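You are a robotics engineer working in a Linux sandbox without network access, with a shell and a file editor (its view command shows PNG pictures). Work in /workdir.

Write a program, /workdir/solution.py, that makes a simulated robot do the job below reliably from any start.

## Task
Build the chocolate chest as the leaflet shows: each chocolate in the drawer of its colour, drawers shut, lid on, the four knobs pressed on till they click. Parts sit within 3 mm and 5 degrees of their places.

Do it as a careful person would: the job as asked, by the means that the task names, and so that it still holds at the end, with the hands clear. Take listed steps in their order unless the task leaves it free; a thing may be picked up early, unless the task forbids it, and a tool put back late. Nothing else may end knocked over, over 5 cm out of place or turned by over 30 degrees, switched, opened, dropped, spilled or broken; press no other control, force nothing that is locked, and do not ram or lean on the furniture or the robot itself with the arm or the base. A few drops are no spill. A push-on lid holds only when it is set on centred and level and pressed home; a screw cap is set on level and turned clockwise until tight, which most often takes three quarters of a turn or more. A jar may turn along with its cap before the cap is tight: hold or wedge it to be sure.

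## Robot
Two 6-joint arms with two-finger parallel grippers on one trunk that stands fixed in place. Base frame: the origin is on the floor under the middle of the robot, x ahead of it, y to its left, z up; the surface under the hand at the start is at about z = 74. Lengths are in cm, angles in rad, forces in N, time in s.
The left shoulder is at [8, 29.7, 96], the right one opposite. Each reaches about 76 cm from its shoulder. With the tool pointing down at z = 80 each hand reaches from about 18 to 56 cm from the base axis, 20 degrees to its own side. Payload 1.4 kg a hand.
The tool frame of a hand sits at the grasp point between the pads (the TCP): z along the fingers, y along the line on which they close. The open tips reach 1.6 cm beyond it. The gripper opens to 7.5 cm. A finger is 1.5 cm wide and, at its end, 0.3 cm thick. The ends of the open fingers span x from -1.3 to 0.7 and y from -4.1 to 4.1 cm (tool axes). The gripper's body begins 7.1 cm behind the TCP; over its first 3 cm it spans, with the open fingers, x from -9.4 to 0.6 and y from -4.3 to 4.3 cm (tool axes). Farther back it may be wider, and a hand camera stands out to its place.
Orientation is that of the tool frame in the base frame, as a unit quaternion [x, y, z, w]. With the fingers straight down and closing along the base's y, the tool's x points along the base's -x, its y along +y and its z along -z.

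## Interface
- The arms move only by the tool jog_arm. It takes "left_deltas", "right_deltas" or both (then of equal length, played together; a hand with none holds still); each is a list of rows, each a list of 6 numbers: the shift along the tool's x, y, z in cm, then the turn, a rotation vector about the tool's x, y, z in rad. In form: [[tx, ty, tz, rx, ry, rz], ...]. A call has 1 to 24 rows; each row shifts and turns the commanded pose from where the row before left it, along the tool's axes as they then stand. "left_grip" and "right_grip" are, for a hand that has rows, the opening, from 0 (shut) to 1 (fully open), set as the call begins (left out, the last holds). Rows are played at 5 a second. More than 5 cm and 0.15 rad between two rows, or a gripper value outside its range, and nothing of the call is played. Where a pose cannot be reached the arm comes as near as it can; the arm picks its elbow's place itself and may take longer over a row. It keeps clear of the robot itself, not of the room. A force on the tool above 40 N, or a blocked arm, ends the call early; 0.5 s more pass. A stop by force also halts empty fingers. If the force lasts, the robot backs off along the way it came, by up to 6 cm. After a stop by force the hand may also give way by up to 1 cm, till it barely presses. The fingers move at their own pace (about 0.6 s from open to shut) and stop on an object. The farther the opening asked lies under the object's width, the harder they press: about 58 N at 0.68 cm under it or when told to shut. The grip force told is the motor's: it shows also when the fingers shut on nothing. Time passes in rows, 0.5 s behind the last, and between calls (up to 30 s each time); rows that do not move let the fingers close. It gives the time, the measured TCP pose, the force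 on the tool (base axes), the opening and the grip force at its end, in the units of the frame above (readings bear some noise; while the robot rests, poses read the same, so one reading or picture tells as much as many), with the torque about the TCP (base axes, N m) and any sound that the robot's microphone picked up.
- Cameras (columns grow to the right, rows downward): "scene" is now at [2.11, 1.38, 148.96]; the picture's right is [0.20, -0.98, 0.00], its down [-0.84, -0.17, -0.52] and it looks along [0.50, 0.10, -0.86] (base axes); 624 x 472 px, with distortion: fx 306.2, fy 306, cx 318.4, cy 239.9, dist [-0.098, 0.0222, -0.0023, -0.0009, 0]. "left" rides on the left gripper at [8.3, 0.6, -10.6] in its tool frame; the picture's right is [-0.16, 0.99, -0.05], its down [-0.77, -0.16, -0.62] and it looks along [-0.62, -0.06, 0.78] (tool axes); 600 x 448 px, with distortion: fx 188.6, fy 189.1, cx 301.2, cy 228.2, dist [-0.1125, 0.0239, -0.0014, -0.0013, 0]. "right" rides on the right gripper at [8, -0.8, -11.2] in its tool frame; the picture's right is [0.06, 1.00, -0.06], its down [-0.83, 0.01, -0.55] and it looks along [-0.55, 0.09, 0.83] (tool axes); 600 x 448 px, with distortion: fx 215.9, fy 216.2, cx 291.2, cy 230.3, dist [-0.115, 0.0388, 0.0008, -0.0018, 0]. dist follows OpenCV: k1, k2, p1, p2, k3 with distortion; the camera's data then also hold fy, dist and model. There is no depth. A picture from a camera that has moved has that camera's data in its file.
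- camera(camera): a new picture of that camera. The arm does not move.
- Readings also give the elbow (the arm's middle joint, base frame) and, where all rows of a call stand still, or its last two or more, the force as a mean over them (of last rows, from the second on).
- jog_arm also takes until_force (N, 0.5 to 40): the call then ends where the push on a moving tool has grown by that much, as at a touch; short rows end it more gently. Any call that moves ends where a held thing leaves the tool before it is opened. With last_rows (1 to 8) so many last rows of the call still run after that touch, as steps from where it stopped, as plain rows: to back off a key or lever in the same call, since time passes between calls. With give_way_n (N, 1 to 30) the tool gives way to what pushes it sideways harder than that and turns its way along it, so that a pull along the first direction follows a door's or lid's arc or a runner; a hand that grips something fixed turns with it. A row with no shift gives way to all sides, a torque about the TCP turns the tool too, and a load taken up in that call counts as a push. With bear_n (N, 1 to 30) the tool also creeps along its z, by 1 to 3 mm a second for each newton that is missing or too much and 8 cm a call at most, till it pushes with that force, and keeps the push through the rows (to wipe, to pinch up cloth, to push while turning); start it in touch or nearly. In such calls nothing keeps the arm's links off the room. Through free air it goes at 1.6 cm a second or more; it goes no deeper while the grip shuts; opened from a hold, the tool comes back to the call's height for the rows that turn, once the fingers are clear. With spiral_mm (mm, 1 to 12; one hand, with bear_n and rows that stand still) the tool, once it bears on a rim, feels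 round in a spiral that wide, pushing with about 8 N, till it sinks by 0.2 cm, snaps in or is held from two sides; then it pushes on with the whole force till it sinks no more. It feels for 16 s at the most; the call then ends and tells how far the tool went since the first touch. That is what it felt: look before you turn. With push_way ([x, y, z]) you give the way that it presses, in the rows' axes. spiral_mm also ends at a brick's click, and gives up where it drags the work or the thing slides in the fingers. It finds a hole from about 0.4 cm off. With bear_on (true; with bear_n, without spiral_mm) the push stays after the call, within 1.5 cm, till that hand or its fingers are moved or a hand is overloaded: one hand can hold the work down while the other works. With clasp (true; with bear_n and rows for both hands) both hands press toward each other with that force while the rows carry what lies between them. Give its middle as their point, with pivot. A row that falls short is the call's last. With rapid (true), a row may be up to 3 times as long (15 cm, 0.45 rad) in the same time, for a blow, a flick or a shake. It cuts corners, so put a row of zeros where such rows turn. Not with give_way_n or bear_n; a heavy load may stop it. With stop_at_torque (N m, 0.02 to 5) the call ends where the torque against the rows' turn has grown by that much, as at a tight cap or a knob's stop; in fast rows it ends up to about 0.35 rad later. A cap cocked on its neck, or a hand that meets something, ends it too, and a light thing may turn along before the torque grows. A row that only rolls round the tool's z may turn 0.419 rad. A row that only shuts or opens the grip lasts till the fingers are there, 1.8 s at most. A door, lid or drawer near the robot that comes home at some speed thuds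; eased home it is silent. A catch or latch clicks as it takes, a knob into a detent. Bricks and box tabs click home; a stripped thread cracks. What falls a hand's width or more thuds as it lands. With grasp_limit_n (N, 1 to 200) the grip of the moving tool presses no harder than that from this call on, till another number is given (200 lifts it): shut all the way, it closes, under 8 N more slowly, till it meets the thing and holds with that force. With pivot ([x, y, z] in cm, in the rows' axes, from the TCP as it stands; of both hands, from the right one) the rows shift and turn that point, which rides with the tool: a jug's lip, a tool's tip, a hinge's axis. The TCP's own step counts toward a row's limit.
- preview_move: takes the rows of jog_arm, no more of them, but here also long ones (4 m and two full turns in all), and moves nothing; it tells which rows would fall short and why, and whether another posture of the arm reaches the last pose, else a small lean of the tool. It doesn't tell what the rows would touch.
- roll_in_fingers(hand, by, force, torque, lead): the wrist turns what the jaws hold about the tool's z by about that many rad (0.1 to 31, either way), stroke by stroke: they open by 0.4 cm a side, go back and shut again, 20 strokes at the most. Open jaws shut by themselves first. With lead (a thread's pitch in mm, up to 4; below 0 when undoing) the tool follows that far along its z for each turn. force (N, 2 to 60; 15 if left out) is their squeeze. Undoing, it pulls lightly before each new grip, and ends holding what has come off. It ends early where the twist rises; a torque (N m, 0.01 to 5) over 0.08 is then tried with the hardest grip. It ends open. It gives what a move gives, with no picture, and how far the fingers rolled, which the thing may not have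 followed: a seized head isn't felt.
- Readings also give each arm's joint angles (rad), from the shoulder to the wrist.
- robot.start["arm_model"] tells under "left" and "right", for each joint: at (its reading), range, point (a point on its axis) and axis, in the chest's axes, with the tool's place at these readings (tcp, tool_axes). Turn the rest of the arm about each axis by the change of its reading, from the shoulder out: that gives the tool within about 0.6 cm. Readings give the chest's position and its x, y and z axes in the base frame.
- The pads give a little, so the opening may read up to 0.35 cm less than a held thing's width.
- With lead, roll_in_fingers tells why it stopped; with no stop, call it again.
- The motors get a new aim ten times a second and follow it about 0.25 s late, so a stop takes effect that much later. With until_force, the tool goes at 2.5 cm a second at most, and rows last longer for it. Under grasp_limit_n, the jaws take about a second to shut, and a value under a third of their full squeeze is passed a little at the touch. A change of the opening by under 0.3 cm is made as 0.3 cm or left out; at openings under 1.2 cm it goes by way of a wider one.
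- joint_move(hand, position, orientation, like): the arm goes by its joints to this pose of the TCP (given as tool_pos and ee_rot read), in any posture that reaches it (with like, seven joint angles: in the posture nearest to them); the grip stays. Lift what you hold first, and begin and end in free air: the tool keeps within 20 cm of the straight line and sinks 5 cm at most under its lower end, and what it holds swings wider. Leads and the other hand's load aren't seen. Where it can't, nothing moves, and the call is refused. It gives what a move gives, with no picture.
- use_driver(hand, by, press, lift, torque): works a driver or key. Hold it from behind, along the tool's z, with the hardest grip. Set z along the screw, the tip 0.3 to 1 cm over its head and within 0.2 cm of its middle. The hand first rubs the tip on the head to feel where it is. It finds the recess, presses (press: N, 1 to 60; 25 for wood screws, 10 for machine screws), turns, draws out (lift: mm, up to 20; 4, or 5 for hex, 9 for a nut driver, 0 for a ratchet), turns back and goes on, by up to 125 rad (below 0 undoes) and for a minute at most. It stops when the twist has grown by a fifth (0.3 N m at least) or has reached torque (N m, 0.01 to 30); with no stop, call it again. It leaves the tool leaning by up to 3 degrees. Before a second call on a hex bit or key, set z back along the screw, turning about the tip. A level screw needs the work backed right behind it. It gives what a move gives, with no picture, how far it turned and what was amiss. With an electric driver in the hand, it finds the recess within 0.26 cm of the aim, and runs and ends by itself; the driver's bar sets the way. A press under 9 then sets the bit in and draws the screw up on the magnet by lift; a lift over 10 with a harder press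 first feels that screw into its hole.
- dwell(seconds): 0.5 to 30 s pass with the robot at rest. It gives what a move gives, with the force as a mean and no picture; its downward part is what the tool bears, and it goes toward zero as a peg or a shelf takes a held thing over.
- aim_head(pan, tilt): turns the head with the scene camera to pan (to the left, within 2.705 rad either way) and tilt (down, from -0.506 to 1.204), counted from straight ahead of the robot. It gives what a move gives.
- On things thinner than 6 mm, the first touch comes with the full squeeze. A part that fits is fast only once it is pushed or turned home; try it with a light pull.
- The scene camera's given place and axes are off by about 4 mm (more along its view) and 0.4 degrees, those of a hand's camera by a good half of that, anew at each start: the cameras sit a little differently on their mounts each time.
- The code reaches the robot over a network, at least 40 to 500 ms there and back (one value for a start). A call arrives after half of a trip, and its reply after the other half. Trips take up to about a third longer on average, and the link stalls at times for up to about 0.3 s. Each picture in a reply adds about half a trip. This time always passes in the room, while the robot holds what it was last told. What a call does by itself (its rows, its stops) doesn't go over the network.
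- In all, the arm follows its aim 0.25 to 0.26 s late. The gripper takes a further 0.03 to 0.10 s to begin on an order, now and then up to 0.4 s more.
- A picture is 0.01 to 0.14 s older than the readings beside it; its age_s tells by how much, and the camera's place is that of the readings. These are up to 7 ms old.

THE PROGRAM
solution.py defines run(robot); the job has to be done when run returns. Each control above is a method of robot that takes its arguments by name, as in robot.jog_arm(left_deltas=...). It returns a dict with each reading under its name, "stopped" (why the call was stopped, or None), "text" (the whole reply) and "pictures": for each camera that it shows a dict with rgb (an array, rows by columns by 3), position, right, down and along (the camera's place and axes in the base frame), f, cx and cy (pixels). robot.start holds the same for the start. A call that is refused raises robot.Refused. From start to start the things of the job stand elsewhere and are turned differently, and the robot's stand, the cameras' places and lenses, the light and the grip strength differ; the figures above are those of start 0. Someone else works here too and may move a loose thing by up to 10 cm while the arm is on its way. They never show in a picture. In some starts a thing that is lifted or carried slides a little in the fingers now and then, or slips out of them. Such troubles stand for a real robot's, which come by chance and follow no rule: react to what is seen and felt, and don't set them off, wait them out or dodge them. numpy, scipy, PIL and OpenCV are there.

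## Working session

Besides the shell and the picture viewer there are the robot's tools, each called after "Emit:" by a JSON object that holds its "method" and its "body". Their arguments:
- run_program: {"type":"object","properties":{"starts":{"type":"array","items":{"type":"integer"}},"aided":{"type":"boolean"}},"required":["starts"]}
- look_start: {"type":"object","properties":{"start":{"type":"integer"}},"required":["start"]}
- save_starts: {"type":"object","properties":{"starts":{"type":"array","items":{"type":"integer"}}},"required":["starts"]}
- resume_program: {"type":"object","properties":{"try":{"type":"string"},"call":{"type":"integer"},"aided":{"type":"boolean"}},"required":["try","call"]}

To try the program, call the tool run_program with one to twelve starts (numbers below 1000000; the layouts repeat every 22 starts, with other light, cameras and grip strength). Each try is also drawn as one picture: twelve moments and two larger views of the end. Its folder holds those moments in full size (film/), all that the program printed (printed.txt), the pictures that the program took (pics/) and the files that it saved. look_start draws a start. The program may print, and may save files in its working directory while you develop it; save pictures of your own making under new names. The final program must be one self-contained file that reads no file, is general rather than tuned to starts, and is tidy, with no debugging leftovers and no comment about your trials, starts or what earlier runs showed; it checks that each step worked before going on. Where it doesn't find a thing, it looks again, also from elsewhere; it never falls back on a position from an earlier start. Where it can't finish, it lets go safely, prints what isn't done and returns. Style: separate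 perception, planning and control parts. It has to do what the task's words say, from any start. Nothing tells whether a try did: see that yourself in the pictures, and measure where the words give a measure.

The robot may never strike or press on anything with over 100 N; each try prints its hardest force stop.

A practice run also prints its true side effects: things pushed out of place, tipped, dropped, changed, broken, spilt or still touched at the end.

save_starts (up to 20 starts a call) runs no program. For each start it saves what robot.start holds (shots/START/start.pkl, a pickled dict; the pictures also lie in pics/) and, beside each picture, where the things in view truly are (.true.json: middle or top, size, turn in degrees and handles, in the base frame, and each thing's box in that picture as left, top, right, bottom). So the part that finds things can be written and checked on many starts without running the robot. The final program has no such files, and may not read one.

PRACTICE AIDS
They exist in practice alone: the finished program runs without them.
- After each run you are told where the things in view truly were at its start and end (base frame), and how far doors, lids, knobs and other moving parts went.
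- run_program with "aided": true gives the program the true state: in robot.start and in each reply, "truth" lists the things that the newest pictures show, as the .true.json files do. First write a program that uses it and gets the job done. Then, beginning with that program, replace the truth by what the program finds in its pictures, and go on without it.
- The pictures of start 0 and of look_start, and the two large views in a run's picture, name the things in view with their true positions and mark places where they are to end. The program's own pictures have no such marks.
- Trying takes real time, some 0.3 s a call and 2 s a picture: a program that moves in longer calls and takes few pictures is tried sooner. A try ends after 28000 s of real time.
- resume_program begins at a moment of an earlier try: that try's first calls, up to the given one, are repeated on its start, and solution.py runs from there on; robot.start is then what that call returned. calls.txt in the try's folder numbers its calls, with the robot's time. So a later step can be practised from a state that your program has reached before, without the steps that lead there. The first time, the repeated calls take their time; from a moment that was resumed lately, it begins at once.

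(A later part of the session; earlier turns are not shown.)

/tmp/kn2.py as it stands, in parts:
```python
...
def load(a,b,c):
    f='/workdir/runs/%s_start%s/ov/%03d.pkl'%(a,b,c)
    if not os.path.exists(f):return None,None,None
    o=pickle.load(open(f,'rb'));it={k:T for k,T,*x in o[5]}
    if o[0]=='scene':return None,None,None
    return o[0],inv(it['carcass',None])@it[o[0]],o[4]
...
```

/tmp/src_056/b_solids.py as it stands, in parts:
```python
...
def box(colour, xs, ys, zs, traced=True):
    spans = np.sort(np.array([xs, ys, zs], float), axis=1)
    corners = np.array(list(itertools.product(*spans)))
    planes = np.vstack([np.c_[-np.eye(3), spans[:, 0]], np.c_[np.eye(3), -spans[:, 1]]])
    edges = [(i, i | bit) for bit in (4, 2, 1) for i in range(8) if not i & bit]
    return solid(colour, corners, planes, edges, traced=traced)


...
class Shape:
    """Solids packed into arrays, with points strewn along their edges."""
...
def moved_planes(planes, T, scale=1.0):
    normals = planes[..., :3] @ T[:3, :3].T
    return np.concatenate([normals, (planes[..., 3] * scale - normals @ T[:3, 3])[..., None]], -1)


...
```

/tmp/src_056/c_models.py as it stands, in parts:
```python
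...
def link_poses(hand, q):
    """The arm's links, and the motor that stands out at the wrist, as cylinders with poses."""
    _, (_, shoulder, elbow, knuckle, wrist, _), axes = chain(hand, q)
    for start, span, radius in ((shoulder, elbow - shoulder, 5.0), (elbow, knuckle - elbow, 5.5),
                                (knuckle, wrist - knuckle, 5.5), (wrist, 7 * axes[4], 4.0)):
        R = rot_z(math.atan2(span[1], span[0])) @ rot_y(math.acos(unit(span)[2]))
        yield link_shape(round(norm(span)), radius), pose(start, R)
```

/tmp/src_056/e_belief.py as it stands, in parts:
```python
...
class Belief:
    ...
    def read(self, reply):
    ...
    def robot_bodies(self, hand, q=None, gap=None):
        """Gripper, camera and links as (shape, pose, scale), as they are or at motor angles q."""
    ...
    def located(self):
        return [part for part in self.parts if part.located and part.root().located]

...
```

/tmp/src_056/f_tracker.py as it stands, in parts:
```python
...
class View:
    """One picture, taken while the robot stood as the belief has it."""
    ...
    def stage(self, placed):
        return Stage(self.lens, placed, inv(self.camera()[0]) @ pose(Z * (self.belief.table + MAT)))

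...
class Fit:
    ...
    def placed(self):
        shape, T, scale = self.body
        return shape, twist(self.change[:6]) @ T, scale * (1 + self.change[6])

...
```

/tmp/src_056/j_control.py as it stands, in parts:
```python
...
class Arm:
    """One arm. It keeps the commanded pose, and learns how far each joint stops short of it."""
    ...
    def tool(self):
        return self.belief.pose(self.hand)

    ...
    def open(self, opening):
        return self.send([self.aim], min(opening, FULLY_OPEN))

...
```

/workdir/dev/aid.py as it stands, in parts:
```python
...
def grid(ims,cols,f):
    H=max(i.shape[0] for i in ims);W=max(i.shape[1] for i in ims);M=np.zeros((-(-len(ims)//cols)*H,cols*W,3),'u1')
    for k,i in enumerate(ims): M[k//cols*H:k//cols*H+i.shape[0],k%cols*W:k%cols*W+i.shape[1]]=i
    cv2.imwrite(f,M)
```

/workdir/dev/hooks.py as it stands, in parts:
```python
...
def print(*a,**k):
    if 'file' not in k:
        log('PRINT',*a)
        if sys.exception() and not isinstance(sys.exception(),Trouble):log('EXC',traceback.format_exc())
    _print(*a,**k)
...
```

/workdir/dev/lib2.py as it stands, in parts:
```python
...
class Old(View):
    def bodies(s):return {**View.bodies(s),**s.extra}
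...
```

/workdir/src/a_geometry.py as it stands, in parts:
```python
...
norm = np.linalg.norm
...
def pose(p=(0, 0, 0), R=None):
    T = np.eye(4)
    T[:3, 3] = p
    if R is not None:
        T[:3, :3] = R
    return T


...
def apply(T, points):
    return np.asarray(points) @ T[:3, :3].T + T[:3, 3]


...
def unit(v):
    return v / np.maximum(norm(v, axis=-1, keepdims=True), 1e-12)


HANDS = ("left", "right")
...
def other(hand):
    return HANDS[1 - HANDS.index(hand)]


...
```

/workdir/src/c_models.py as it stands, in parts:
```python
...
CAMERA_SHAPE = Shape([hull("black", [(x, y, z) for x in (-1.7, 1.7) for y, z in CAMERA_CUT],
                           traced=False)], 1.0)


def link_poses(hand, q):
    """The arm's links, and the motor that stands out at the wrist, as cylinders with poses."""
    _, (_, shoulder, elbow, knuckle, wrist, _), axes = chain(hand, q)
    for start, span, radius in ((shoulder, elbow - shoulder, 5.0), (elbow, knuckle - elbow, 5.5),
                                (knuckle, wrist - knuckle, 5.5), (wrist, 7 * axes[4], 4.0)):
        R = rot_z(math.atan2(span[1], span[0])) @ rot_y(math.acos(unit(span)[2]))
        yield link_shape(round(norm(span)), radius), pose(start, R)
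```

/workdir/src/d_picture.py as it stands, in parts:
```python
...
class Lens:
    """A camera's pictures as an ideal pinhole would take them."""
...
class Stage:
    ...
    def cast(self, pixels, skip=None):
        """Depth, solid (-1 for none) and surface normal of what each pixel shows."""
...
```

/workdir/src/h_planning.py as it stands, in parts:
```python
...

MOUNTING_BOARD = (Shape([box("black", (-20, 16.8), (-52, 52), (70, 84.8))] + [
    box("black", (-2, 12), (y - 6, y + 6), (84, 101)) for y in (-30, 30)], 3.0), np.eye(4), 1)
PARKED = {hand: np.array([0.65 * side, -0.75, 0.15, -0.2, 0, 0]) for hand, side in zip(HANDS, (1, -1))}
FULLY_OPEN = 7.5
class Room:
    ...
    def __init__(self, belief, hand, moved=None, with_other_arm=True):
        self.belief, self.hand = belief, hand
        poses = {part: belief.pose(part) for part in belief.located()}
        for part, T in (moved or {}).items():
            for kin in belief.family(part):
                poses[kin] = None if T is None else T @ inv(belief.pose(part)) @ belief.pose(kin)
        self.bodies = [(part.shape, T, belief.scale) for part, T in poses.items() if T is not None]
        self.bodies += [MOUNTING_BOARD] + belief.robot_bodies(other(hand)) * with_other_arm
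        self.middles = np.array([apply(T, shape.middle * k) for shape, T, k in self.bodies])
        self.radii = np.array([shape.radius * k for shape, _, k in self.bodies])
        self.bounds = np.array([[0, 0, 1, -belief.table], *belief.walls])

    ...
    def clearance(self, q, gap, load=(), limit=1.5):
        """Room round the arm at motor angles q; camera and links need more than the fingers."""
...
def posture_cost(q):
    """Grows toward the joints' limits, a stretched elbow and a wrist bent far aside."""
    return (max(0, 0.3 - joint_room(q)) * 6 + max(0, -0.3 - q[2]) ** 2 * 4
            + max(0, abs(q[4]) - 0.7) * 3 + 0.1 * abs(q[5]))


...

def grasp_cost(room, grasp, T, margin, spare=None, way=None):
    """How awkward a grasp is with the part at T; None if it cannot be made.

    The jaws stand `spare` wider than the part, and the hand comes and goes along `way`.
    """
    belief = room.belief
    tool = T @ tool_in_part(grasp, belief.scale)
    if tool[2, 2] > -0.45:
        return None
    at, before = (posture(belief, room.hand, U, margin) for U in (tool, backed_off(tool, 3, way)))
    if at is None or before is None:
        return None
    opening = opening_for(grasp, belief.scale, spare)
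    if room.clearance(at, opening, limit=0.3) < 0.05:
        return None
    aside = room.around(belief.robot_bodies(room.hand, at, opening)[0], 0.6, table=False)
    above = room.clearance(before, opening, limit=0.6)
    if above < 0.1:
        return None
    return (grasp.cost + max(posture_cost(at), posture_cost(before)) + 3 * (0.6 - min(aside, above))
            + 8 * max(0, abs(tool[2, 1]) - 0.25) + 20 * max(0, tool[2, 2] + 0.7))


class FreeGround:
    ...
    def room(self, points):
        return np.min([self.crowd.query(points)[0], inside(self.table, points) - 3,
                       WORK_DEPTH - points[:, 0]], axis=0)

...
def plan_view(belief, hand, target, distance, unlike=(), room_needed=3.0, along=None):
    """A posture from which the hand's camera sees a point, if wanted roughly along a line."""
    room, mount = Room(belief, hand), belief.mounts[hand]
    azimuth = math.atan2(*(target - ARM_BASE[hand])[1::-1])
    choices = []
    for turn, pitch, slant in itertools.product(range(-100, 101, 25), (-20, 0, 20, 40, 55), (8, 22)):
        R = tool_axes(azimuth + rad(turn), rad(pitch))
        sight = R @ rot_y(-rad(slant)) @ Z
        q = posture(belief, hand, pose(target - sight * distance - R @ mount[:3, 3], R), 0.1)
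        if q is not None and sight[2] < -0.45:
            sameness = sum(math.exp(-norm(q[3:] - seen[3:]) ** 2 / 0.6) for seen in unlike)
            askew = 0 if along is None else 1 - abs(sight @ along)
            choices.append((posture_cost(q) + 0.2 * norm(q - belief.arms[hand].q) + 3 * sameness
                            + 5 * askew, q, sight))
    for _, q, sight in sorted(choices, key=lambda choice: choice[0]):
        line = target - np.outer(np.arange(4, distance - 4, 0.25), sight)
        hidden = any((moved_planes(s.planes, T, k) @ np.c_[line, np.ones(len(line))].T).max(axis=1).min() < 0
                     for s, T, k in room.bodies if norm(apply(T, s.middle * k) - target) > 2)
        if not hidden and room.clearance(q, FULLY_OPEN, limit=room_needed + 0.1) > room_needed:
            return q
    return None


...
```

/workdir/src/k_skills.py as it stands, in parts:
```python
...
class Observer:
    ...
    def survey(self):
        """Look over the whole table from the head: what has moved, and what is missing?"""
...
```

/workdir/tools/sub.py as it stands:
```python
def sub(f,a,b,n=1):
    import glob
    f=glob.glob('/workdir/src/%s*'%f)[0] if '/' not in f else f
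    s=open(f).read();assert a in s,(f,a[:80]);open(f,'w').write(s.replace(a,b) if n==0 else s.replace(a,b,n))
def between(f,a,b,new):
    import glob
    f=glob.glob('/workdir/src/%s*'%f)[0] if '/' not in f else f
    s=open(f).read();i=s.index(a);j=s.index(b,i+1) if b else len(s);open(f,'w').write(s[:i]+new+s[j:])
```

```bash
cd /workdir; cp -r src /tmp/src_066; cat > /tmp/e1.py <<'EOF'
exec(open('/workdir/tools/sub.py').read())
sub('h', '''MOUNTING_BOARD = (Shape([box("black", (-20, 16.8), (-52, 52), (70, 84.8))] + [
    box("black", (-2, 12), (y - 6, y + 6), (84, 101)) for y in (-30, 30)], 3.0), np.eye(4), 1)
''', '')
sub('h', "self.bodies += [MOUNTING_BOARD] + belief.robot_bodies(other(hand)) * with_other_arm",
 "self.bodies += [MOUNTING_BOARD] + belief.robot_bodies(other(hand)) * with_other_arm")
sub('c', '''def link_poses(hand, q):''', '''def link_poses(hand, q):''')
sub('c', '''                           traced=False)], 1.0)
''', '''                           traced=False)], 1.0)
MOUNTING_BOARD = (Shape([box("unknown", (-20, 16.8), (-52, 52), (70, 84.8))] + [
    box("unknown", (-2, 12), (y - 6, y + 6), (84, 101)) for y in (-30, 30)], 3.0), np.eye(4), 1)
''')
sub('f', '''                  for part in belief.located()}
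        for hand in HANDS:
''', '''                  for part in belief.located()}
        placed["board", 0] = MOUNTING_BOARD[0], back, 1
        for hand in HANDS:
''')
sub('h', '''def grasp_cost(room, grasp, T, margin, spare=None, way=None):''', '''def is_hidden(target, eye, bodies):
    line = target + np.outer(np.arange(4, norm(eye - target), 0.25), unit(eye - target))
    line = np.c_[line, np.ones(len(line))].T
    return any((moved_planes(shape.planes, T, k) @ line).max(axis=1).min() < 0
               for shape, T, k in bodies if norm(apply(T, shape.middle * k) - target) > 2)


def grasp_cost(room, grasp, T, margin, spare=None, way=None):''')
sub('h', '''    return (grasp.cost + max(posture_cost(at), posture_cost(before)) + 3 * (0.6 - min(aside, above))
            + 8 * max(0, abs(tool[2, 1]) - 0.25) + 20 * max(0, tool[2, 2] + 0.7))''',
'''    blind = is_hidden(T[:3, 3], (tool @ belief.mounts[room.hand])[:3, 3], [MOUNTING_BOARD])
    return (grasp.cost + max(posture_cost(at), posture_cost(before)) + 3 * (0.6 - min(aside, above))
            + 8 * max(0, abs(tool[2, 1]) - 0.25) + 20 * max(0, tool[2, 2] + 0.7) + 3 * blind)''')
sub('h', '''        line = target - np.outer(np.arange(4, distance - 4, 0.25), sight)
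        hidden = any((moved_planes(s.planes, T, k) @ np.c_[line, np.ones(len(line))].T).max(axis=1).min() < 0
                     for s, T, k in room.bodies if norm(apply(T, s.middle * k) - target) > 2)
        if not hidden and room.clearance(q, FULLY_OPEN, limit=room_needed + 0.1) > room_needed:
''', '''        if (not is_hidden(target, target - sight * distance, room.bodies)
                and room.clearance(q, FULLY_OPEN, limit=room_needed + 0.1) > room_needed):
''')
EOF
python3 /tmp/e1.py; cat /tmp/sv.py; sed -n 15,45p dev/aid.py; sed -n 25,60p dev/hooks.py; ls runs/058_start62 | head
```

```text
exec(open('/workdir/dev/lib2.py').read())
class Fake:
    class Refused(Exception):pass
    def __init__(s,st):s.start=st
Arm.restate=lambda s:None
def one(n):
    d='/workdir/shots/%s'%n;start=pickle.load(open(d+'/start.pkl','rb'));t0=time.time()
    O=Observer(Fake(start));B=O.belief;shot=start['pictures']['scene'];O.park=lambda *a:None
    L=Lens(shot);O.view=lambda c:View(B,'scene',L,shot)
    vo=sorted(read_leaflet(O.view(0)).items(),key=lambda a:-a[1])[:2]
    v=O.survey();tab=O.table
    j=json.load(open(glob.glob(d+'/pics/*scene.true.json')[0]));tr=parse_truth(j if isinstance(j,list) else j['things'])
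    out=[];used=set()
    for p in B.located():
        if p.kind=='stand':continue
        T=B.pose(p);c=[(norm(T[:2,3]-U[:2,3]),i) for i,(k,U,_) in enumerate(tr) if k==p.name]
        if not c or min(c)[0]>2.5:out.append('FALSE %s %s'%(p.name,T[:2,3].round()));continue
        i=min(c)[1];used.add(i);e=wrap(yaw_of(T)-yaw_of(tr[i][1]),2*np.pi if p.kind=='carcass' else np.pi)
        if not p.is_round and abs(e)>0.12:out.append('YAW %s %.2f'%(p.name,e))
    for i,(k,U,_) in enumerate(tr):
        if i not in used:
            f=Fit(v,(shape_of(*k.split()[::-1]),inv(v.camera()[0])@U,B.scale),list(v.bodies().values()),np.eye(7)*1e-12)
            if f.shown>0.7:out.append('miss %s %.1f'%(k,f.shown))
    lab=' '.join(''.join(c[0] for c in o)+'%.2f'%s for o,s in vo)
    if out or vo[0][1]<1.3*vo[1][1] or ALL:print(n,'%.0fs'%(time.time()-t0),len(used),L.gain,'z%.1f s%.3f'%(B.table-tr[0][1][2,3],B.scale-truth_scale([t for *_,t in tr])),lab,out,flush=True)
ALL=len(sys.argv)>1 and len(sys.argv)<8
from multiprocessing import Pool
with Pool(2) as p:p.map(one,sys.argv[1:] or sorted(os.listdir('/workdir/shots'),key=int),1)
def truth_scale(tr):
    ref={'carcass':[15,9.25,9.06],'shelf':[12.15,6.43,3.8],'lid':[13.75,8.0,3.18]}
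    a=b=0
    for k,T,t in parse_truth(tr):
        if k in ref:a+=np.dot(ref[k],t['size']);b+=np.dot(ref[k],ref[k])
    return a/b
def overlay(view,zoom=2,focus=None,size=None):
    v=cv2.resize(np.clip(view.image[...,::-1],0,255).astype('u1'),None,fx=zoom,fy=zoom,interpolation=cv2.INTER_CUBIC)
    placed=view.bodies();st=view.stage(list(placed.values()));c=view.lens.centre
    for i,k in enumerate(placed):
        if isinstance(k,tuple):continue
        o=st.outline(i,5/zoom+1)
        if k is focus and len(o.pixels):c=o.pixels.mean(0)
        col=(255,255,0) if view.confirms(k) else (0,0,255) if k in view.fits else (0,255,255)
        for u in o.pixels:
            u=np.round((u+.5)*zoom-.5).astype(int);v[u[1]:u[1]+1+(zoom>2),u[0]:u[0]+1+(zoom>2)]=col
    if size:
        x0,y0=(np.clip(c-size/2,0,np.array(view.lens.size)-size)*zoom).astype(int);v=v[y0:y0+int(size*zoom),x0:x0+int(size*zoom)]
    return np.ascontiguousarray(v[::-1,::-1] if view.name!='scene' else v)
def grid(ims,cols,f):
    H=max(i.shape[0] for i in ims);W=max(i.shape[1] for i in ims);M=np.zeros((-(-len(ims)//cols)*H,cols*W,3),'u1')
    for k,i in enumerate(ims): M[k//cols*H:k//cols*H+i.shape[0],k%cols*W:k%cols*W+i.shape[1]]=i
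    cv2.imwrite(f,M)
    B=view.belief;C0=view.camera()[0];before={p:p.local.copy() for p in focus}
    _track(view,focus,**kw)
    if view.name!='scene':
        log('look',view.name[0],mm(inv(C0)@view.camera()[0]),sum(f.good for f in view.fits.values()),*['| %s %s'%(p.name,'%d %.2f %.2f %.2f %s'%(f.good,f.support,f.fill,f.shown,mm(inv(before[p])@p.local)) if (f:=view.fits.get(p)) else 'unseen') for p in dict.fromkeys(focus)])
    dump(view,focus)
def dump(view,focus):
    B=view.belief;os.makedirs('ov',exist_ok=True)
    placed=view.bodies()
    pickle.dump((view.name,view.lens.gain,view.told,inv(view.camera()[0])@pose(Z*(B.table+MAT)),B.arms[view.name].gap if view.name!='scene' else 0,
        [((k.kind,k.flavour) if isinstance(k,Part) else k,T,s,view.confirms(k),k in view.fits,k in focus) for k,(sh,T,s) in placed.items() if isinstance(k,Part) or k==view.name],SPY.sum,view.camera()[0],SPY.truth),open('ov/%03d.pkl'%SPY.n,'wb'))
def wrap_method(cls,name,pre=None,post=None):
    f=getattr(cls,name)
    def g(s,*a,**k):
        if pre:pre(s,*a,**k)
        r=f(s,*a,**k)
        if post:post(s,r,*a,**k)
        return r
    g.__name__=name;setattr(cls,name,g)
wrap_method(Worker,'approach',lambda s,a,p,g:log('PICK',p.name,a.hand,g.style,g.point,g.pitch,round(57.3*norm(rot_log(g.lean))),'at',where(s.belief,p)))
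wrap_method(Worker,'take_hold',lambda s,a,p,g:log('gap',a.gap,'of',g.width*s.belief.scale,SPY.last[a.hand+'_grasp_force']))
wrap_method(Worker,'set_down',lambda s,a,p,T:log('SETDOWN',p.name,T[:2,3].round(),round(math.degrees(yaw_of(T))),T[2,:3].round(1)))
wrap_method(Observer,'survey',None,lambda s,r:log('SURVEY missing',[p.name for p in s.belief.parts if not p.located],'wall',s.belief.walls[0],'off',offs(s.belief)))
wrap_method(Observer,'look_at',lambda s,p,*a,**k:log('LOOKAT',p.round()))
def where(B,p):
    T=B.pose(p);return '%s %d up %s'%((T[:3,3]-Z*B.table).round(1),math.degrees(yaw_of(T)),T[2,:3].round(1))
def offs(B):
    L=parse_truth(SPY.truth or []);out=[]
    for p in B.located():
        m=apply(B.pose(p),p.shape.middle*B.scale);c=[(norm(m-t['centre']),T) for k,T,t in L if k==p.name]
        if c:
            d,T=min(c,key=lambda x:x[0]);a=0 if p.is_round else abs(math.degrees(wrap(yaw_of(T)-yaw_of(B.pose(p)),math.pi*(1+(p.kind=='carcass')))))
            if d>1.5 or a>12:out.append('%s %.1f %d'%(p.name,d,a))
    return out
_mo=make_out
def make_out(view,part,table,spot=None):
    t=time.process_time();r=_mo(view,part,table,spot);seen={}
calls.txt
film
film.png
log.txt
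ov
pics
printed.txt
solution.py
```

```bash
cd /workdir; sed -n '/^class Lens/,/^def to_hsv/p' src/d_picture.py; ls shots | wc -l; ls shots | tr '\n' ' '
```

```text
class Lens:
    """A camera's pictures as an ideal pinhole would take them."""

    def __init__(self, shot):
        height, width = shot["rgb"].shape[:2]
        self.f = shot["f"]
        self.centre = np.array([shot["cx"], shot["cy"]]) + BORDER
        self.size = (width + 2 * BORDER, height + 2 * BORDER)
        real = np.array([[self.f, 0, shot["cx"]], [0, shot.get("fy", self.f), shot["cy"]], [0, 0, 1]])
        ideal = np.array([[self.f, 0, self.centre[0]], [0, self.f, self.centre[1]], [0, 0, 1]])
        self.maps = cv2.initUndistortRectifyMap(real, np.array(shot.get("dist", [0.0] * 5)), None,
                                                ideal, self.size, cv2.CV_32FC1)
        columns, rows = (chart[3:-3, 3:-3] for chart in self.maps)
        self.valid = np.pad((columns > 3) & (columns < width - 4) & (rows > 3) & (rows < height - 4), 3)
        self.gain = np.ones(3, np.float32)
        self.balance(shot)

    def balance(self, shot):
        """Take out the colour cast and make up for dim light, by the green of the table."""
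        spots = np.c_[WORK_AREA, np.full(len(WORK_AREA), TABLE_HEIGHT)]
        points = apply(inv(camera_pose(shot)), spots)
        flat = cv2.remap(np.asarray(shot["rgb"], np.float32), *self.maps, cv2.INTER_LINEAR)
        pixels = lookup(cv2.blur(flat, (5, 5)), self.project(points[self.sees(points)])) + 1
        darkest = min(50, 0.55 * np.percentile(flat[..., 1][self.valid], 75))
        pixels = pixels[(pixels[:, 1] > darkest) & (pixels[:, 1] < 245)]
        if len(pixels) < 30:
            return
        tint = np.log(pixels[:, ::2] / pixels[:, 1:2])
        alike = norm(tint[:, None] - tint, axis=2) < 0.06
        common = alike.sum(axis=1) > 0.4 * alike.sum(axis=1).max()
        green = tint[common][tint[common].sum(axis=1).argmin()]
        for _ in range(4):
            table = norm(tint - green, axis=1) < 0.1
            green = np.median(tint[table], axis=0)
        red, blue = np.exp(TABLE_TINT - green)
        self.gain = np.float32([red, 1, blue]) * max(1, TABLE_LIGHT / np.median(pixels[table, 1]))

    def develop(self, rgb):
        flat = cv2.remap(np.asarray(rgb, np.float32), *self.maps, cv2.INTER_LINEAR,
                         borderMode=cv2.BORDER_REPLICATE)
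        glare = ramp(flat.min(axis=2, keepdims=True), 225, 250)
        gain = self.gain + (self.gain[1] - self.gain) * glare
        return (flat + np.maximum(flat - 235, 0) * 1.5) * gain

    def project(self, points):
        return points[..., :2] / np.maximum(points[..., 2:], 1e-3) * self.f + self.centre

    def rays(self, pixels):
        flat = (np.asarray(pixels, float) - self.centre) / self.f
        return np.concatenate([flat, np.ones_like(flat[..., :1])], axis=-1)

    def sees(self, points):
        return (points[..., 2] > NEAR) & lookup(self.valid, self.project(points))


def lookup(image, pixels):
    column = np.clip(pixels[..., 0] + 0.5, 0, image.shape[1] - 1).astype(int)
    row = np.clip(pixels[..., 1] + 0.5, 0, image.shape[0] - 1).astype(int)
    return image[row, column]


def sample(image, pixels):
    return cv2.remap(image, pixels.astype(np.float32), None, cv2.INTER_LINEAR,
                     borderMode=cv2.BORDER_REPLICATE)


def ramp(x, zero, one):
    return np.clip((x - zero) / (one - zero), 0, 1)


# Hue and its half-width in degrees, then where the saturation fades in and out.
PALETTE = {
    "table": (133, 24, 0.08, 0.135, 0.24, 0.31),
    "white": (0, 400, -1.0, 0.0, 0.13, 0.22),
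    "pink": (335, 26, 0.11, 0.19, 0.45, 0.53),
    "gold": (45, 18, 0.30, 0.44, 2.0, 3.0),
    "red": (356, 14, 0.42, 0.52, 2.0, 3.0),
    "green": (133, 22, 0.23, 0.31, 2.0, 3.0),
    "blue": (206, 18, 0.22, 0.33, 2.0, 3.0),
    "purple": (268, 22, 0.14, 0.24, 2.0, 3.0),
    "wood": (37, 30, 0.08, 0.14, 0.38, 0.48),
    "black": (0, 400, -1.0, 0.0, 0.32, 0.5),
    "unknown": (0, 400, -1.0, 0.0, 2.0, 3.0),
}
PALETTE_ROWS = np.array([PALETTE[name] for name in COLOURS], np.float32)


def to_hsv(rgb):
94
0 1 10 1000 1001 1002 1003 1004 1005 1006 1007 1008 1009 1010 1011 1012 1013 1014 1015 1016 1017 108 11 114 12 121 13 130 136 14 143 15 152 16 165 17 174 18 187 19 196 2 20 209 21 218 22 23 231 24 240 25 26 3 300 301 302 303 304 305 306 307 33 4 42 44 45 46 47 48 49 5 50 51 52 53 54 55 6 61 62 64 7 70 73 76 77 8 86 9 92 95 98 99 
```

```bash
cd /workdir; cat > /tmp/bd.py <<'EOF'
exec(open('/workdir/dev/lib2.py').read())
class Fake:
    class Refused(Exception):pass
    def __init__(s,st):s.start=st
Arm.restate=lambda s:None
ims=[]
for n in ('62','1003'):
    d='/workdir/shots/%s'%n;start=pickle.load(open(d+'/start.pkl','rb'))
    O=Observer(Fake(start));B=O.belief;shot=start['pictures']['scene'];O.park=lambda *a:None
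    L=Lens(shot);O.view=lambda c:View(B,'scene',L,shot)
    v=O.survey();pl=v.bodies();st=v.stage([pl['board',0]])
    px=np.mgrid[:L.size[0],:L.size[1]].T.reshape(-1,2).astype(float)
    sh=st.cast(px)[1].reshape(L.size[1],L.size[0])
    im=np.clip(v.image[...,::-1],0,255).astype('u1').copy()
    e=cv2.Canny(((sh>=0)*255).astype('u1'),50,100)>0
    im[e]=(0,0,255);ims.append(im[230:520,100:600]);print(B.table)
grid(ims,2,'/tmp/ov.png')
EOF
python3 /tmp/bd.py
```

```text
74.03084224550142
73.90464039286665
```

View /tmp/ov.png

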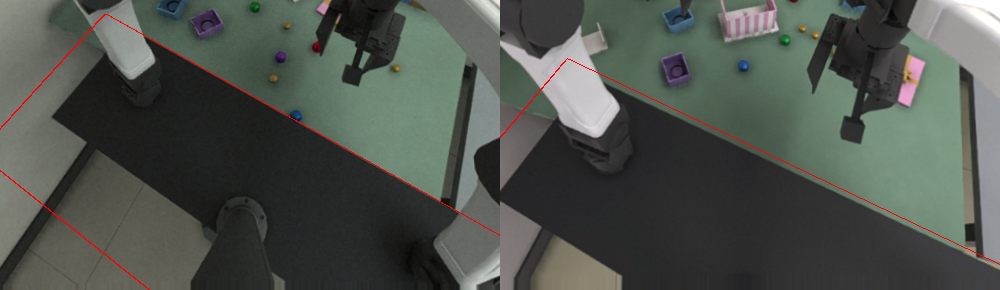

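```bash
cd /workdir; sed -n '/^def sightings/,/^def [a-z_]*(.*table/p' src/g_search.py | head -40; python3 - <<'EOF'
exec(open('/workdir/tools/sub.py').read())
sub('f', 'placed["board", 0] = MOUNTING_BOARD[0], back, 1', 'placed["board", 0] = MOUNTING_BOARD[0], back @ pose(-0.5 * X), 1')
EOF
tools/build.sh x3; time python3 /tmp/sv.py
```

```text
def sightings(view, part, shape, others, table):
    """Pixels where a patch of the part's colour and of a likely size lies over the table."""
    corners = shape.boxes[shape.colours == part.colour].reshape(-1, 3)
    size = np.prod(np.ptp(corners, axis=0).clip(1.5) * view.belief.scale) ** (1 / 3)
    join = {"carcass": 6, "lid": 6, "shelf": -3}.get(part.kind, 0)
    for pixel, area in zip(*blobs(view, part.colour, others, join)):
        spot = on_level(view, pixel, shape.middle[2])
        share = area / (size * view.lens.f / apply(inv(view.camera()[0]), spot)[2]) ** 2
        if area >= 6 and 0.1 < share < 6 and inside(table, spot) > -1:
            yield pixel


def headings(part, R):
    """The turn R at all yaws in which the part looks different."""
    level = abs(R[2, 2]) > 0.99
    count = 24 if not level or part.kind == "carcass" else 1 if part.is_round else 12
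    return [rot_z(k * math.pi / 12) @ R for k in range(count)]


def levels_under(view, pixel, others):
    """Heights of what a thing that is seen at a pixel may lie on: the table, or other parts."""
    pixels, camera = pixel + np.mgrid[-6:7:6, -6:7:6].reshape(2, -1).T, view.camera()[0]
    depth, shown, normals = view.stage(others).cast(pixels)
    heights = apply(camera, view.lens.rays(pixels) * depth[:, None])[:, 2] - view.belief.table
    return {0.0, *heights[(shown >= 0) & (normals @ camera[2, :3] > 0.99) & (heights < 12)].round(1)}


def sign_of_foot(view, part, T):
    """From -1 to 1: whether a round part at T (in the camera's frame) shows its foot, if it should.

    A knob has its dark socket there, and a chocolate is evenly lit.
    """
    angles = np.arange(12) * math.pi / 6
    rings = np.c_[np.cos(angles), np.sin(angles), 0 * angles] * np.c_[[0.1, 0.35, 0.62, 0.8]][..., None]
    pixels = view.lens.project(apply(T, rings * part.shape.high[0] * view.belief.scale))
    light = np.log(sample(view.hsv, pixels)[..., 2] + 10)
    if part.kind == "knob":
        sign = ramp(np.median(light[2]) - light[0].min(), 0.1, 0.4)
    else:
        sign = ramp(light.std(), 0.12, 0.04)
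3313 solution.py
5 2s 9 [1.17 1.04 1.02] z-0.7 s0.007 gbpr0.88 gbrp0.42 ['FALSE green chocolate [57. 23.]']
4 2s 13 [0.98 1.   1.06] z-0.6 s-0.010 rpgb0.77 prgb0.39 ['miss green chocolate 1.0']
9 2s 11 [1.02 1.   0.96] z0.9 s-0.020 gprb0.24 gpbr0.18 ['YAW green drawer 0.15']
11 2s 9 [0.97 1.   1.17] z-0.6 s-0.003 bgpr0.42 bgrp0.24 ['miss knob 1.0']
10 2s 9 [0.95 1.   0.99] z0.5 s-0.018 bprg0.13 pbgr0.13 ['FALSE shelf [79.  7.]', 'miss blue chocolate 1.0']
16 2s 7 [1.01 1.   1.06] z-0.5 s-0.009 bgpr0.60 bgrp0.31 ['FALSE blue chocolate [46. 23.]', 'miss blue chocolate 1.0']
19 2s 13 [0.93 1.   0.99] z-0.9 s0.001 rgbp0.61 grbp0.35 ['YAW green drawer 1.55']
23 2s 10 [0.99 1.02 1.16] z0.7 s-0.022 rgbp0.57 rgpb0.32 ['FALSE shelf [ 32. -50.]', 'FALSE blue drawer [ 76. -21.]']
24 2s 7 [1.   1.   0.95] z0.6 s-0.006 bgpr0.75 gbpr0.37 ['FALSE shelf [ 38. -33.]']
42 3s 13 [0.96 1.   1.  ] z0.0 s0.001 grbp0.84 rgbp0.40 ['miss blue chocolate 1.0']
45 2s 10 [1.23 1.15 1.16] z0.6 s-0.021 rgbp0.85 grbp0.42 ['FALSE purple chocolate [47. 26.]', 'miss purple chocolate 1.0']
49 2s 8 [1.18 1.13 1.18] z-0.7 s0.009 gbpr0.65 gbrp0.35 ['FALSE green chocolate [57. 23.]', 'FALSE knob [ 28. -19.]']
50 3s 15 [0.95 1.   1.04] z-0.7 s0.009 rpgb0.43 prgb0.27 ['miss blue chocolate 1.0']
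53 2s 10 [0.99 1.   1.07] z0.9 s-0.013 gprb0.47 gpbr0.27 ['YAW red drawer -0.26', 'FALSE blue drawer [88.  9.]']
54 2s 9 [0.96 1.   1.02] z0.5 s-0.020 bgpr0.28 bgrp0.21 ['miss red chocolate 0.8']
55 2s 8 [0.93 1.   0.97] z-0.6 s-0.014 bgpr0.82 gbpr0.38 ['YAW purple drawer -1.52', 'miss blue chocolate 1.0']
61 2s 13 [2.45 2.41 2.8 ] z0.7 s-0.014 gbpr0.58 bgpr0.33 ['FALSE knob [60. 22.]', 'FALSE knob [61. 26.]']
62 2s 10 [0.9  1.   0.94] z-0.6 s-0.017 bgpr0.69 bgrp0.35 ['FALSE shelf [ 28. -37.]']
73 2s 10 [1.43 1.59 1.75] z0.5 s-0.014 gprb0.62 pgrb0.31 ['FALSE knob [ 48. -15.]', 'miss knob 1.0']
76 2s 11 [0.85 1.   0.99] z0.3 s-0.006 bgpr0.70 gbpr0.35 ['miss divider 1.0']
95 2s 12 [1.12 1.02 0.97] z0.5 s-0.021 gprb0.59 gpbr0.35 ['FALSE knob [ 49. -16.]']
98 2s 11 [0.86 1.   1.01] z0.3 s-0.016 bgpr0.69 gbpr0.35 ['FALSE blue chocolate [67. -7.]', 'miss divider 1.0', 'miss blue chocolate 1.0']
99 2s 13 [1.26 1.24 1.1 ] z-0.7 s0.015 bgpr0.68 bgrp0.35 ['FALSE divider [65. 41.]', 'miss divider 1.0']
136 1s 5 [1.01 1.   1.12] z-0.5 s-0.000 rpgb0.62 prgb0.32 ['miss knob 0.9']
165 1s 5 [0.97 1.08 1.16] z-0.6 s0.002 bgpr0.61 gbpr0.32 ['miss knob 0.7']
187 1s 8 [0.99 1.   1.06] z-0.6 s-0.006 bgpr0.58 bgrp0.32 ['FALSE shelf [ 30. -48.]']
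209 2s 9 [1.09 1.16 1.13] z-0.5 s-0.002 bgpr0.76 bgrp0.37 ['YAW purple drawer -1.54']
231 2s 9 [0.92 1.   0.99] z-0.5 s-0.011 bgpr0.61 gbpr0.32 ['YAW purple drawer 1.56']
300 2s 12 [1.02 1.   1.12] z0.5 s-0.008 gprb0.75 pgrb0.38 ['miss blue chocolate 1.0']
302 2s 13 [0.98 1.03 1.02] z-0.5 s-0.005 bgpr0.40 bgrp0.24 ['miss knob 0.8']
304 2s 12 [0.9  1.   1.01] z-0.6 s-0.010 bgpr0.69 gbpr0.33 ['miss blue chocolate 1.0']
306 2s 15 [1.06 1.   0.98] z0.1 s-0.009 grbp0.83 rgbp0.40 ['YAW green drawer -1.55']
307 3s 14 [1.07 1.   0.92] z-0.2 s0.005 gbpr0.74 gbrp0.38 ['miss green chocolate 1.0']
1000 2s 11 [1.03 1.   1.07] z0.5 s-0.015 bgpr0.63 bgrp0.32 ['FALSE blue chocolate [94. -5.]', 'FALSE knob [ 49. -13.]', 'miss divider 1.0', 'miss blue chocolate 1.0']
1006 2s 9 [0.98 1.   0.96] z-0.4 s0.007 bgpr0.62 bgrp0.32 ['YAW purple drawer 0.19']
1007 2s 12 [1.05 1.   1.15] z1.0 s-0.010 gbpr0.61 gbrp0.33 ['FALSE shelf [ 20. -30.]']
1009 2s 12 [0.98 1.06 1.05] z-0.7 s-0.007 rgbp0.38 rgpb0.23 ['FALSE blue drawer [97. -8.]']
1011 2s 12 [1.02 1.   1.09] z-0.2 s0.002 gbpr0.63 gbrp0.33 ['miss knob 1.0', 'miss knob 1.0', 'miss knob 1.0']
1013 2s 10 [0.96 1.   1.01] z0.4 s-0.033 rgbp0.29 grbp0.18 ['FALSE shelf [ 34. -50.]']
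1014 2s 12 [0.91 1.   0.99] z0.5 s-0.010 bgpr0.47 gbpr0.26 ['FALSE divider [48. 60.]']
1016 2s 8 [0.99 1.   1.05] z-0.4 s0.009 rpgb0.75 prgb0.39 ['FALSE red chocolate [50. 34.]']
1017 2s 9 [1.03 1.   1.04] z-0.7 s-0.000 gbpr0.68 bgpr0.35 ['FALSE green chocolate [53. 27.]']
real	1m38.600s
user	3m12.475s
sys	0m0.688s
```

```bash
cd /workdir; head -5 dev/lib2.py | cut -c1-250; python3 /tmp/sv.py > /tmp/sv_new.txt; sed -i 's/^        placed\["board", 0\]/        #placed["board", 0]/' src/f_tracker.py; python3 /tmp/sv.py > /tmp/sv_old.txt; sed -i 's/^        #placed\["board", 0\]/        placed["board", 0]/' src/f_tracker.py; for f in old new; do sed 's/ [0-9]*s / /; s/\[[0-9. ]*\] z.* \[/[/' /tmp/sv_$f.txt | sort -n > /tmp/$f.s; done; diff /tmp/old.s /tmp/new.s; grep -n board src/f_tracker.py
```

```text
import os
os.environ['OPENBLAS_NUM_THREADS']='1'
import pickle,glob,json,time,sys
for f in sorted(glob.glob('/workdir/src/*.py')): exec(compile(open(f).read(),f,'exec'))
exec(compile(open('/workdir/dev/aid.py').read(),'/workdir/dev/aid.py','exec'))
28a29
> 300 12 ['miss blue chocolate 1.0']
29a31
> 304 12 ['miss blue chocolate 1.0']
34c36
< 1007 12 ['YAW purple drawer 0.13']
---
> 1007 12 [ 20. -30.]']
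36:        placed["board", 0] = MOUNTING_BOARD[0], back @ pose(-0.5 * X), 1
```

Emit:
{"method": "run_program", "body": {"starts": [62,1012,1014,1016,1017,1018], "aided": true}}

```text
start 62: the program ran to its end; ended at 1407 s after 1067 calls; force stops 0; side effects: none; picture: runs/067_start62/film.png
truly, at the start (base frame, cm): chest carcass middle [56.4, 19.1, 79.3], turned -111.0 degrees; gold divider middle [49.4, 55.2, 77.0], turned 3.0 degrees; white shelf insert middle [31.8, 56.9, 76.6], turned 154.0 degrees; gold bow lid middle [52.2, -0.7, 76.2], turned -102.0 degrees; blue paper drawer middle [30.3, 43.1, 76.3], turned -82.0 degrees; blue foil chocolate middle [19.8, -0.6, 75.8], turned -30.0 degrees; green paper drawer middle [54.6, 44.2, 76.3], turned -118.0 degrees; green foil chocolate middle [41.8, 22.7, 75.8], turned -90.0 degrees; purple paper drawer middle [30.3, 31.1, 76.3], turned 60.0 degrees; purple foil chocolate middle [31.6, 9.5, 75.8], turned -27.0 degrees; red paper drawer middle [54.8, 32.8, 76.3], turned 102.0 degrees; red foil chocolate middle [39.2, 2.1, 75.8], turned 26.0 degrees; gold drawer knob middle [40.7, 12.1, 75.5], turned 164.0 degrees; gold drawer knob middle [25.4, 8.3, 75.5], turned 146.0 degrees; gold drawer knob middle [43.5, -17.7, 75.5], turned 149.0 degrees; gold drawer knob middle [60.7, 1.7, 75.5], turned 66.0 degrees
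truly, at the end (base frame, cm): chest carcass middle [40.7, -6.7, 79.3], turned -141.0 degrees; gold divider middle [40.8, -6.9, 77.3], turned -141.0 degrees; white shelf insert middle [40.8, -7.0, 81.1], turned 39.0 degrees; gold bow lid middle [40.9, -7.0, 84.9], turned 39.0 degrees; blue paper drawer middle [43.2, -4.4, 77.2], turned -141.0 degrees; green paper drawer middle [38.1, -8.6, 77.2], turned -141.0 degrees; purple paper drawer middle [43.0, -4.6, 81.1], turned -141.0 degrees; red paper drawer middle [38.0, -8.7, 81.1], turned -141.0 degrees; gold drawer knob middle [35.4, -5.3, 77.2], turned 39.0 degrees; gold drawer knob middle [40.5, -1.1, 77.2], turned 39.0 degrees; gold drawer knob middle [40.3, -1.3, 81.1], turned 39.0 degrees; gold drawer knob middle [35.3, -5.4, 81.1], turned -141.0 degrees
Setback: the blue drawer does not go in.
Setback: the blue chocolate is not where it was.
DONE
cpu 94 calls 1067

start 1012: the program ran to its end; ended at 1442 s after 1062 calls; force stops 0; side effects: none; picture: runs/067_start1012/film.png
truly, at the start (base frame, cm): chest carcass middle [50.6, 8.3, 78.6], turned 124.0 degrees; gold divider middle [64.2, 48.1, 76.4], turned -6.0 degrees; white shelf insert middle [51.2, 55.6, 75.9], turned -113.0 degrees; gold bow lid middle [52.1, -21.5, 75.6], turned 166.0 degrees; red paper drawer middle [64.4, 26.1, 75.7], turned -115.0 degrees; red foil chocolate middle [63.4, -7.0, 75.2], turned -81.0 degrees; purple paper drawer middle [51.9, 42.6, 75.7], turned 68.0 degrees; purple foil chocolate middle [58.6, 21.2, 75.2], turned -68.0 degrees; green paper drawer middle [49.4, 22.2, 75.7], turned -105.0 degrees; green foil chocolate middle [31.7, 33.2, 75.2], turned 94.0 degrees; blue paper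 drawer middle [66.4, 36.7, 75.7], turned 83.0 degrees; blue foil chocolate middle [63.3, 7.7, 75.2], turned 151.0 degrees; gold drawer knob middle [38.7, 13.2, 75.0], turned 74.0 degrees; gold drawer knob middle [69.9, 19.5, 75.0], turned -83.0 degrees; gold drawer knob middle [51.7, 28.5, 75.0], turned -90.0 degrees; gold drawer knob middle [31.8, -1.9, 75.0], turned -34.0 degrees
truly, at the end (base frame, cm): chest carcass middle [40.8, -5.3, 78.6], turned -136.0 degrees; gold divider middle [40.9, -5.5, 76.6], turned -136.0 degrees; white shelf insert middle [40.9, -5.5, 80.2], turned -137.0 degrees; gold bow lid middle [40.9, -5.3, 83.8], turned -136.0 degrees; red paper drawer middle [43.0, -2.9, 76.5], turned -136.0 degrees; red foil chocolate middle [43.4, -3.1, 76.3], turned -166.0 degrees; purple paper drawer middle [38.4, -7.3, 76.5], turned -136.0 degrees; purple foil chocolate middle [38.6, -7.4, 76.3], turned -16.0 degrees; green paper drawer middle [42.9, -3.0, 80.3], turned -137.0 degrees; blue paper drawer middle [38.4, -7.3, 80.3], turned -136.0 degrees; gold drawer knob middle [40.2, 0.0, 76.5], turned 44.0 degrees; gold drawer knob middle [35.6, -4.4, 76.5], turned -136.0 degrees; gold drawer knob middle [40.1, 0.0, 80.3], turned 43.0 degrees; gold drawer knob middle [35.6, -4.4, 80.3], turned -136.0 degrees
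Setback: the divider does not go home.
Setback: the knob has shifted in the hand.
DONE
cpu 83 calls 1062

start 1014: the program ran to its end; ended at 1452 s after 976 calls; force stops 0; side effects: none; picture: runs/067_start1014/film.png
truly, at the start (base frame, cm): chest carcass middle [49.2, 29.1, 77.5], turned -82.0 degrees; gold divider middle [45.5, 61.9, 75.5], turned 13.0 degrees; white shelf insert middle [20.1, 56.0, 75.1], turned 124.0 degrees; gold bow lid middle [40.7, 4.4, 74.8], turned -176.0 degrees; blue paper drawer middle [60.0, 43.4, 74.8], turned -105.0 degrees; blue foil chocolate middle [61.0, 27.8, 74.3], turned -60.0 degrees; green paper drawer middle [40.9, 38.6, 74.8], turned 116.0 degrees; green foil chocolate middle [53.7, -16.6, 74.3], turned 156.0 degrees; purple paper drawer middle [54.7, 51.8, 74.8], turned -101.0 degrees; purple foil chocolate middle [55.0, -1.6, 74.3], turned 27.0 degrees; red paper drawer middle [34.5, 46.2, 74.8], turned 58.0 degrees; red foil chocolate middle [57.3, 13.8, 74.3], turned 149.0 degrees; gold drawer knob middle [40.1, 31.7, 74.1], turned -40.0 degrees; gold drawer knob middle [62.0, -0.7, 74.1], turned 135.0 degrees; gold drawer knob middle [58.3, 33.5, 74.1], turned 172.0 degrees; gold drawer knob middle [54.3, -11.4, 74.1], turned 109.0 degrees
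truly, at the end (base frame, cm): chest carcass middle [43.0, -3.2, 77.5], turned -132.0 degrees; gold divider middle [43.2, -3.3, 75.7], turned -132.0 degrees; white shelf insert middle [43.2, -3.4, 79.1], turned 48.0 degrees; gold bow lid middle [43.2, -3.2, 82.5], turned -131.0 degrees; blue paper drawer middle [45.0, -0.8, 75.6], turned -132.0 degrees; blue foil chocolate middle [45.2, -0.9, 75.4], turned 178.0 degrees; green paper drawer middle [41.0, -5.3, 75.6], turned -132.0 degrees; green foil chocolate middle [41.1, -5.5, 75.4], turned 175.0 degrees; purple paper drawer middle [44.8, -1.0, 79.2], turned -132.0 degrees; red paper drawer middle [41.0, -5.2, 79.2], turned -132.0 degrees; gold drawer knob middle [38.1, -2.7, 75.6], turned -132.0 degrees; gold drawer knob middle [38.1, -2.7, 79.2], turned 47.0 degrees; gold drawer knob middle [41.9, 1.6, 79.2], turned 48.0 degrees; gold drawer knob middle [42.1, 1.8, 75.6], turned 48.0 degrees
DONE
cpu 87 calls 976

start 1016: the program ran to its end; ended at 1359 s after 942 calls; force stops 0; side effects: none; picture: runs/067_start1016/film.png
truly, at the start (base frame, cm): chest carcass middle [52.6, 11.1, 79.3], turned -16.0 degrees; gold divider middle [64.8, 43.4, 77.1], turned -14.0 degrees; white shelf insert middle [32.1, 10.7, 76.6], turned -120.0 degrees; gold bow lid middle [52.7, 46.5, 76.3], turned 7.0 degrees; red paper drawer middle [52.1, 34.4, 76.3], turned -104.0 degrees; red foil chocolate middle [61.2, -14.9, 75.8], turned -151.0 degrees; purple paper drawer middle [65.9, 19.2, 76.3], turned -78.0 degrees; purple foil chocolate middle [56.0, -6.8, 75.8], turned -24.0 degrees; green paper drawer middle [66.7, 33.2, 76.3], turned -101.0 degrees; green foil chocolate middle [43.8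, -13.5, 75.8], turned -85.0 degrees; blue paper drawer middle [51.3, 24.6, 76.3], turned -83.0 degrees; blue foil chocolate middle [50.5, -0.6, 75.8], turned -17.0 degrees; gold drawer knob middle [45.1, -24.2, 75.6], turned -68.0 degrees; gold drawer knob middle [33.7, -4.4, 75.6], turned -57.0 degrees; gold drawer knob middle [46.0, -3.6, 75.6], turned 4.0 degrees; gold drawer knob middle [42.6, 33.2, 75.6], turned 140.0 degrees
truly, at the end (base frame, cm): chest carcass middle [44.3, 5.0, 79.3], turned -125.0 degrees; gold divider middle [44.5, 4.8, 77.3], turned -125.0 degrees; white shelf insert middle [44.5, 4.8, 81.1], turned -125.0 degrees; gold bow lid middle [44.6, 4.9, 84.9], turned -125.0 degrees; red paper drawer middle [46.0, 7.7, 77.2], turned -125.0 degrees; purple paper drawer middle [42.2, 2.4, 77.2], turned -125.0 degrees; green paper drawer middle [46.0, 7.8, 81.2], turned -125.0 degrees; blue paper drawer middle [42.2, 2.3, 81.2], turned -125.0 degrees; gold drawer knob middle [38.7, 4.8, 77.2], turned -125.0 degrees; gold drawer knob middle [42.5, 10.3, 81.2], turned 55.0 degrees; gold drawer knob middle [38.7, 4.7, 81.2], turned -125.0 degrees; gold drawer knob middle [42.5, 10.2, 77.2], turned -125.0 degrees; large white cake slice middle [25.7, -60.7, 77.8], turned -91.0 degrees
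DONE
cpu 83 calls 942

start 1017: the program ran to its end; ended at 1333 s after 926 calls; force stops 0; side effects: none; picture: runs/067_start1017/film.png
truly, at the start (base frame, cm): chest carcass middle [36.3, 15.3, 78.7], turned -139.0 degrees; gold divider middle [58.6, 48.0, 76.8], turned -5.0 degrees; white shelf insert middle [36.1, 38.0, 76.3], turned 89.0 degrees; gold bow lid middle [33.4, -16.5, 76.1], turned 21.0 degrees; green paper drawer middle [54.3, 24.8, 76.1], turned -102.0 degrees; green foil chocolate middle [55.8, -24.6, 75.6], turned -173.0 degrees; blue paper drawer middle [57.9, 32.8, 76.1], turned 94.0 degrees; blue foil chocolate middle [51.3, 3.4, 75.6], turned 130.0 degrees; purple paper drawer middle [44.8, 28.4, 76.1], turned -95.0 degrees; purple foil chocolate middle [58.6, 17.7, 75.6], turned -78.0 degrees; red paper drawer middle [46.6, 37.0, 76.1], turned 112.0 degrees; red foil chocolate middle [54.8, -14.6, 75.6], turned -143.0 degrees; gold drawer knob middle [55.7, 3.5, 75.5], turned 41.0 degrees; gold drawer knob middle [44.6, -5.4, 75.5], turned 93.0 degrees; gold drawer knob middle [38.2, -8.1, 75.5], turned -60.0 degrees; gold drawer knob middle [25.3, 0.6, 75.5], turned 146.0 degrees
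truly, at the end (base frame, cm): chest carcass middle [43.1, 2.6, 78.7], turned -126.0 degrees; gold divider middle [43.3, 2.4, 76.9], turned -126.0 degrees; white shelf insert middle [43.3, 2.5, 80.3], turned 54.0 degrees; gold bow lid middle [43.4, 2.4, 83.6], turned 54.0 degrees; green paper drawer middle [44.6, 5.0, 76.9], turned -126.0 degrees; blue paper drawer middle [41.3, 0.3, 76.9], turned -126.0 degrees; purple paper drawer middle [44.7, 5.0, 80.3], turned -126.0 degrees; red paper drawer middle [41.3, 0.4, 80.3], turned -126.0 degrees; gold drawer knob middle [38.3, 2.5, 76.9], turned -126.0 degrees; gold drawer knob middle [38.3, 2.6, 80.3], turned 54.0 degrees; gold drawer knob middle [41.6, 7.2, 80.3], turned 54.0 degrees; gold drawer knob middle [41.6, 7.2, 76.9], turned 54.0 degrees
DONE
cpu 85 calls 926

start 1018: the program ran to its end; ended at 1655 s after 1088 calls; force stops 0; side effects: none; picture: runs/067_start1018/film.png
truly, at the start (base frame, cm): chest carcass middle [53.9, -4.5, 79.4], turned -174.0 degrees; gold divider middle [58.7, 32.5, 77.1], turned -7.0 degrees; white shelf insert middle [29.0, 39.0, 76.7], turned -124.0 degrees; gold bow lid middle [49.2, -38.9, 76.4], turned 112.0 degrees; red paper drawer middle [40.5, 14.5, 76.4], turned -109.0 degrees; red foil chocolate middle [30.4, -28.1, 75.9], turned -35.0 degrees; purple paper drawer middle [55.1, 11.0, 76.4], turned -116.0 degrees; purple foil chocolate middle [35.2, -3.4, 75.9], turned -59.0 degrees; green paper drawer middle [70.8, 16.5, 76.4], turned -116.0 degrees; green foil chocolate middle [28.6, -15.6, 75.9], turned -41.0 degrees; blue paper drawer middle [42.9, 24.1, 76.4], turned -58.0 degrees; blue foil chocolate middle [38.8, -7.9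, 75.9], turned 104.0 degrees; gold drawer knob middle [53.0, -19.0, 75.7], turned -54.0 degrees; gold drawer knob middle [45.4, -20.4, 75.7], turned 120.0 degrees; gold drawer knob middle [47.9, 10.2, 75.7], turned 159.0 degrees; gold drawer knob middle [42.0, 0.9, 75.7], turned -68.0 degrees
truly, at the end (base frame, cm): chest carcass middle [41.6, -2.4, 79.4], turned -132.0 degrees; gold divider middle [41.7, -2.5, 77.3], turned -132.0 degrees; white shelf insert middle [41.8, -2.6, 81.1], turned -131.0 degrees; gold bow lid middle [41.8, -2.6, 84.8], turned 49.0 degrees; red paper drawer middle [43.7, 0.2, 77.2], turned -132.0 degrees; red foil chocolate middle [44.1, 0.0, 77.0], turned -99.0 degrees; purple paper drawer middle [39.4, -4.6, 77.2], turned -132.0 degrees; purple foil chocolate middle [39.7, -4.9, 77.0], turned 21.0 degrees; green paper drawer middle [43.7, 0.2, 81.2], turned -131.0 degrees; blue paper drawer middle [39.4, -4.6, 81.2], turned -132.0 degrees; gold drawer knob middle [40.5, 2.9, 81.1], turned -131.0 degrees; gold drawer knob middle [36.3, -1.9, 81.1], turned 48.0 degrees; gold drawer knob middle [36.3, -1.9, 77.2], turned 48.0 degrees; gold drawer knob middle [40.6, 3.0, 77.2], turned -132.0 degrees
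DONE
cpu 94 calls 1088
```

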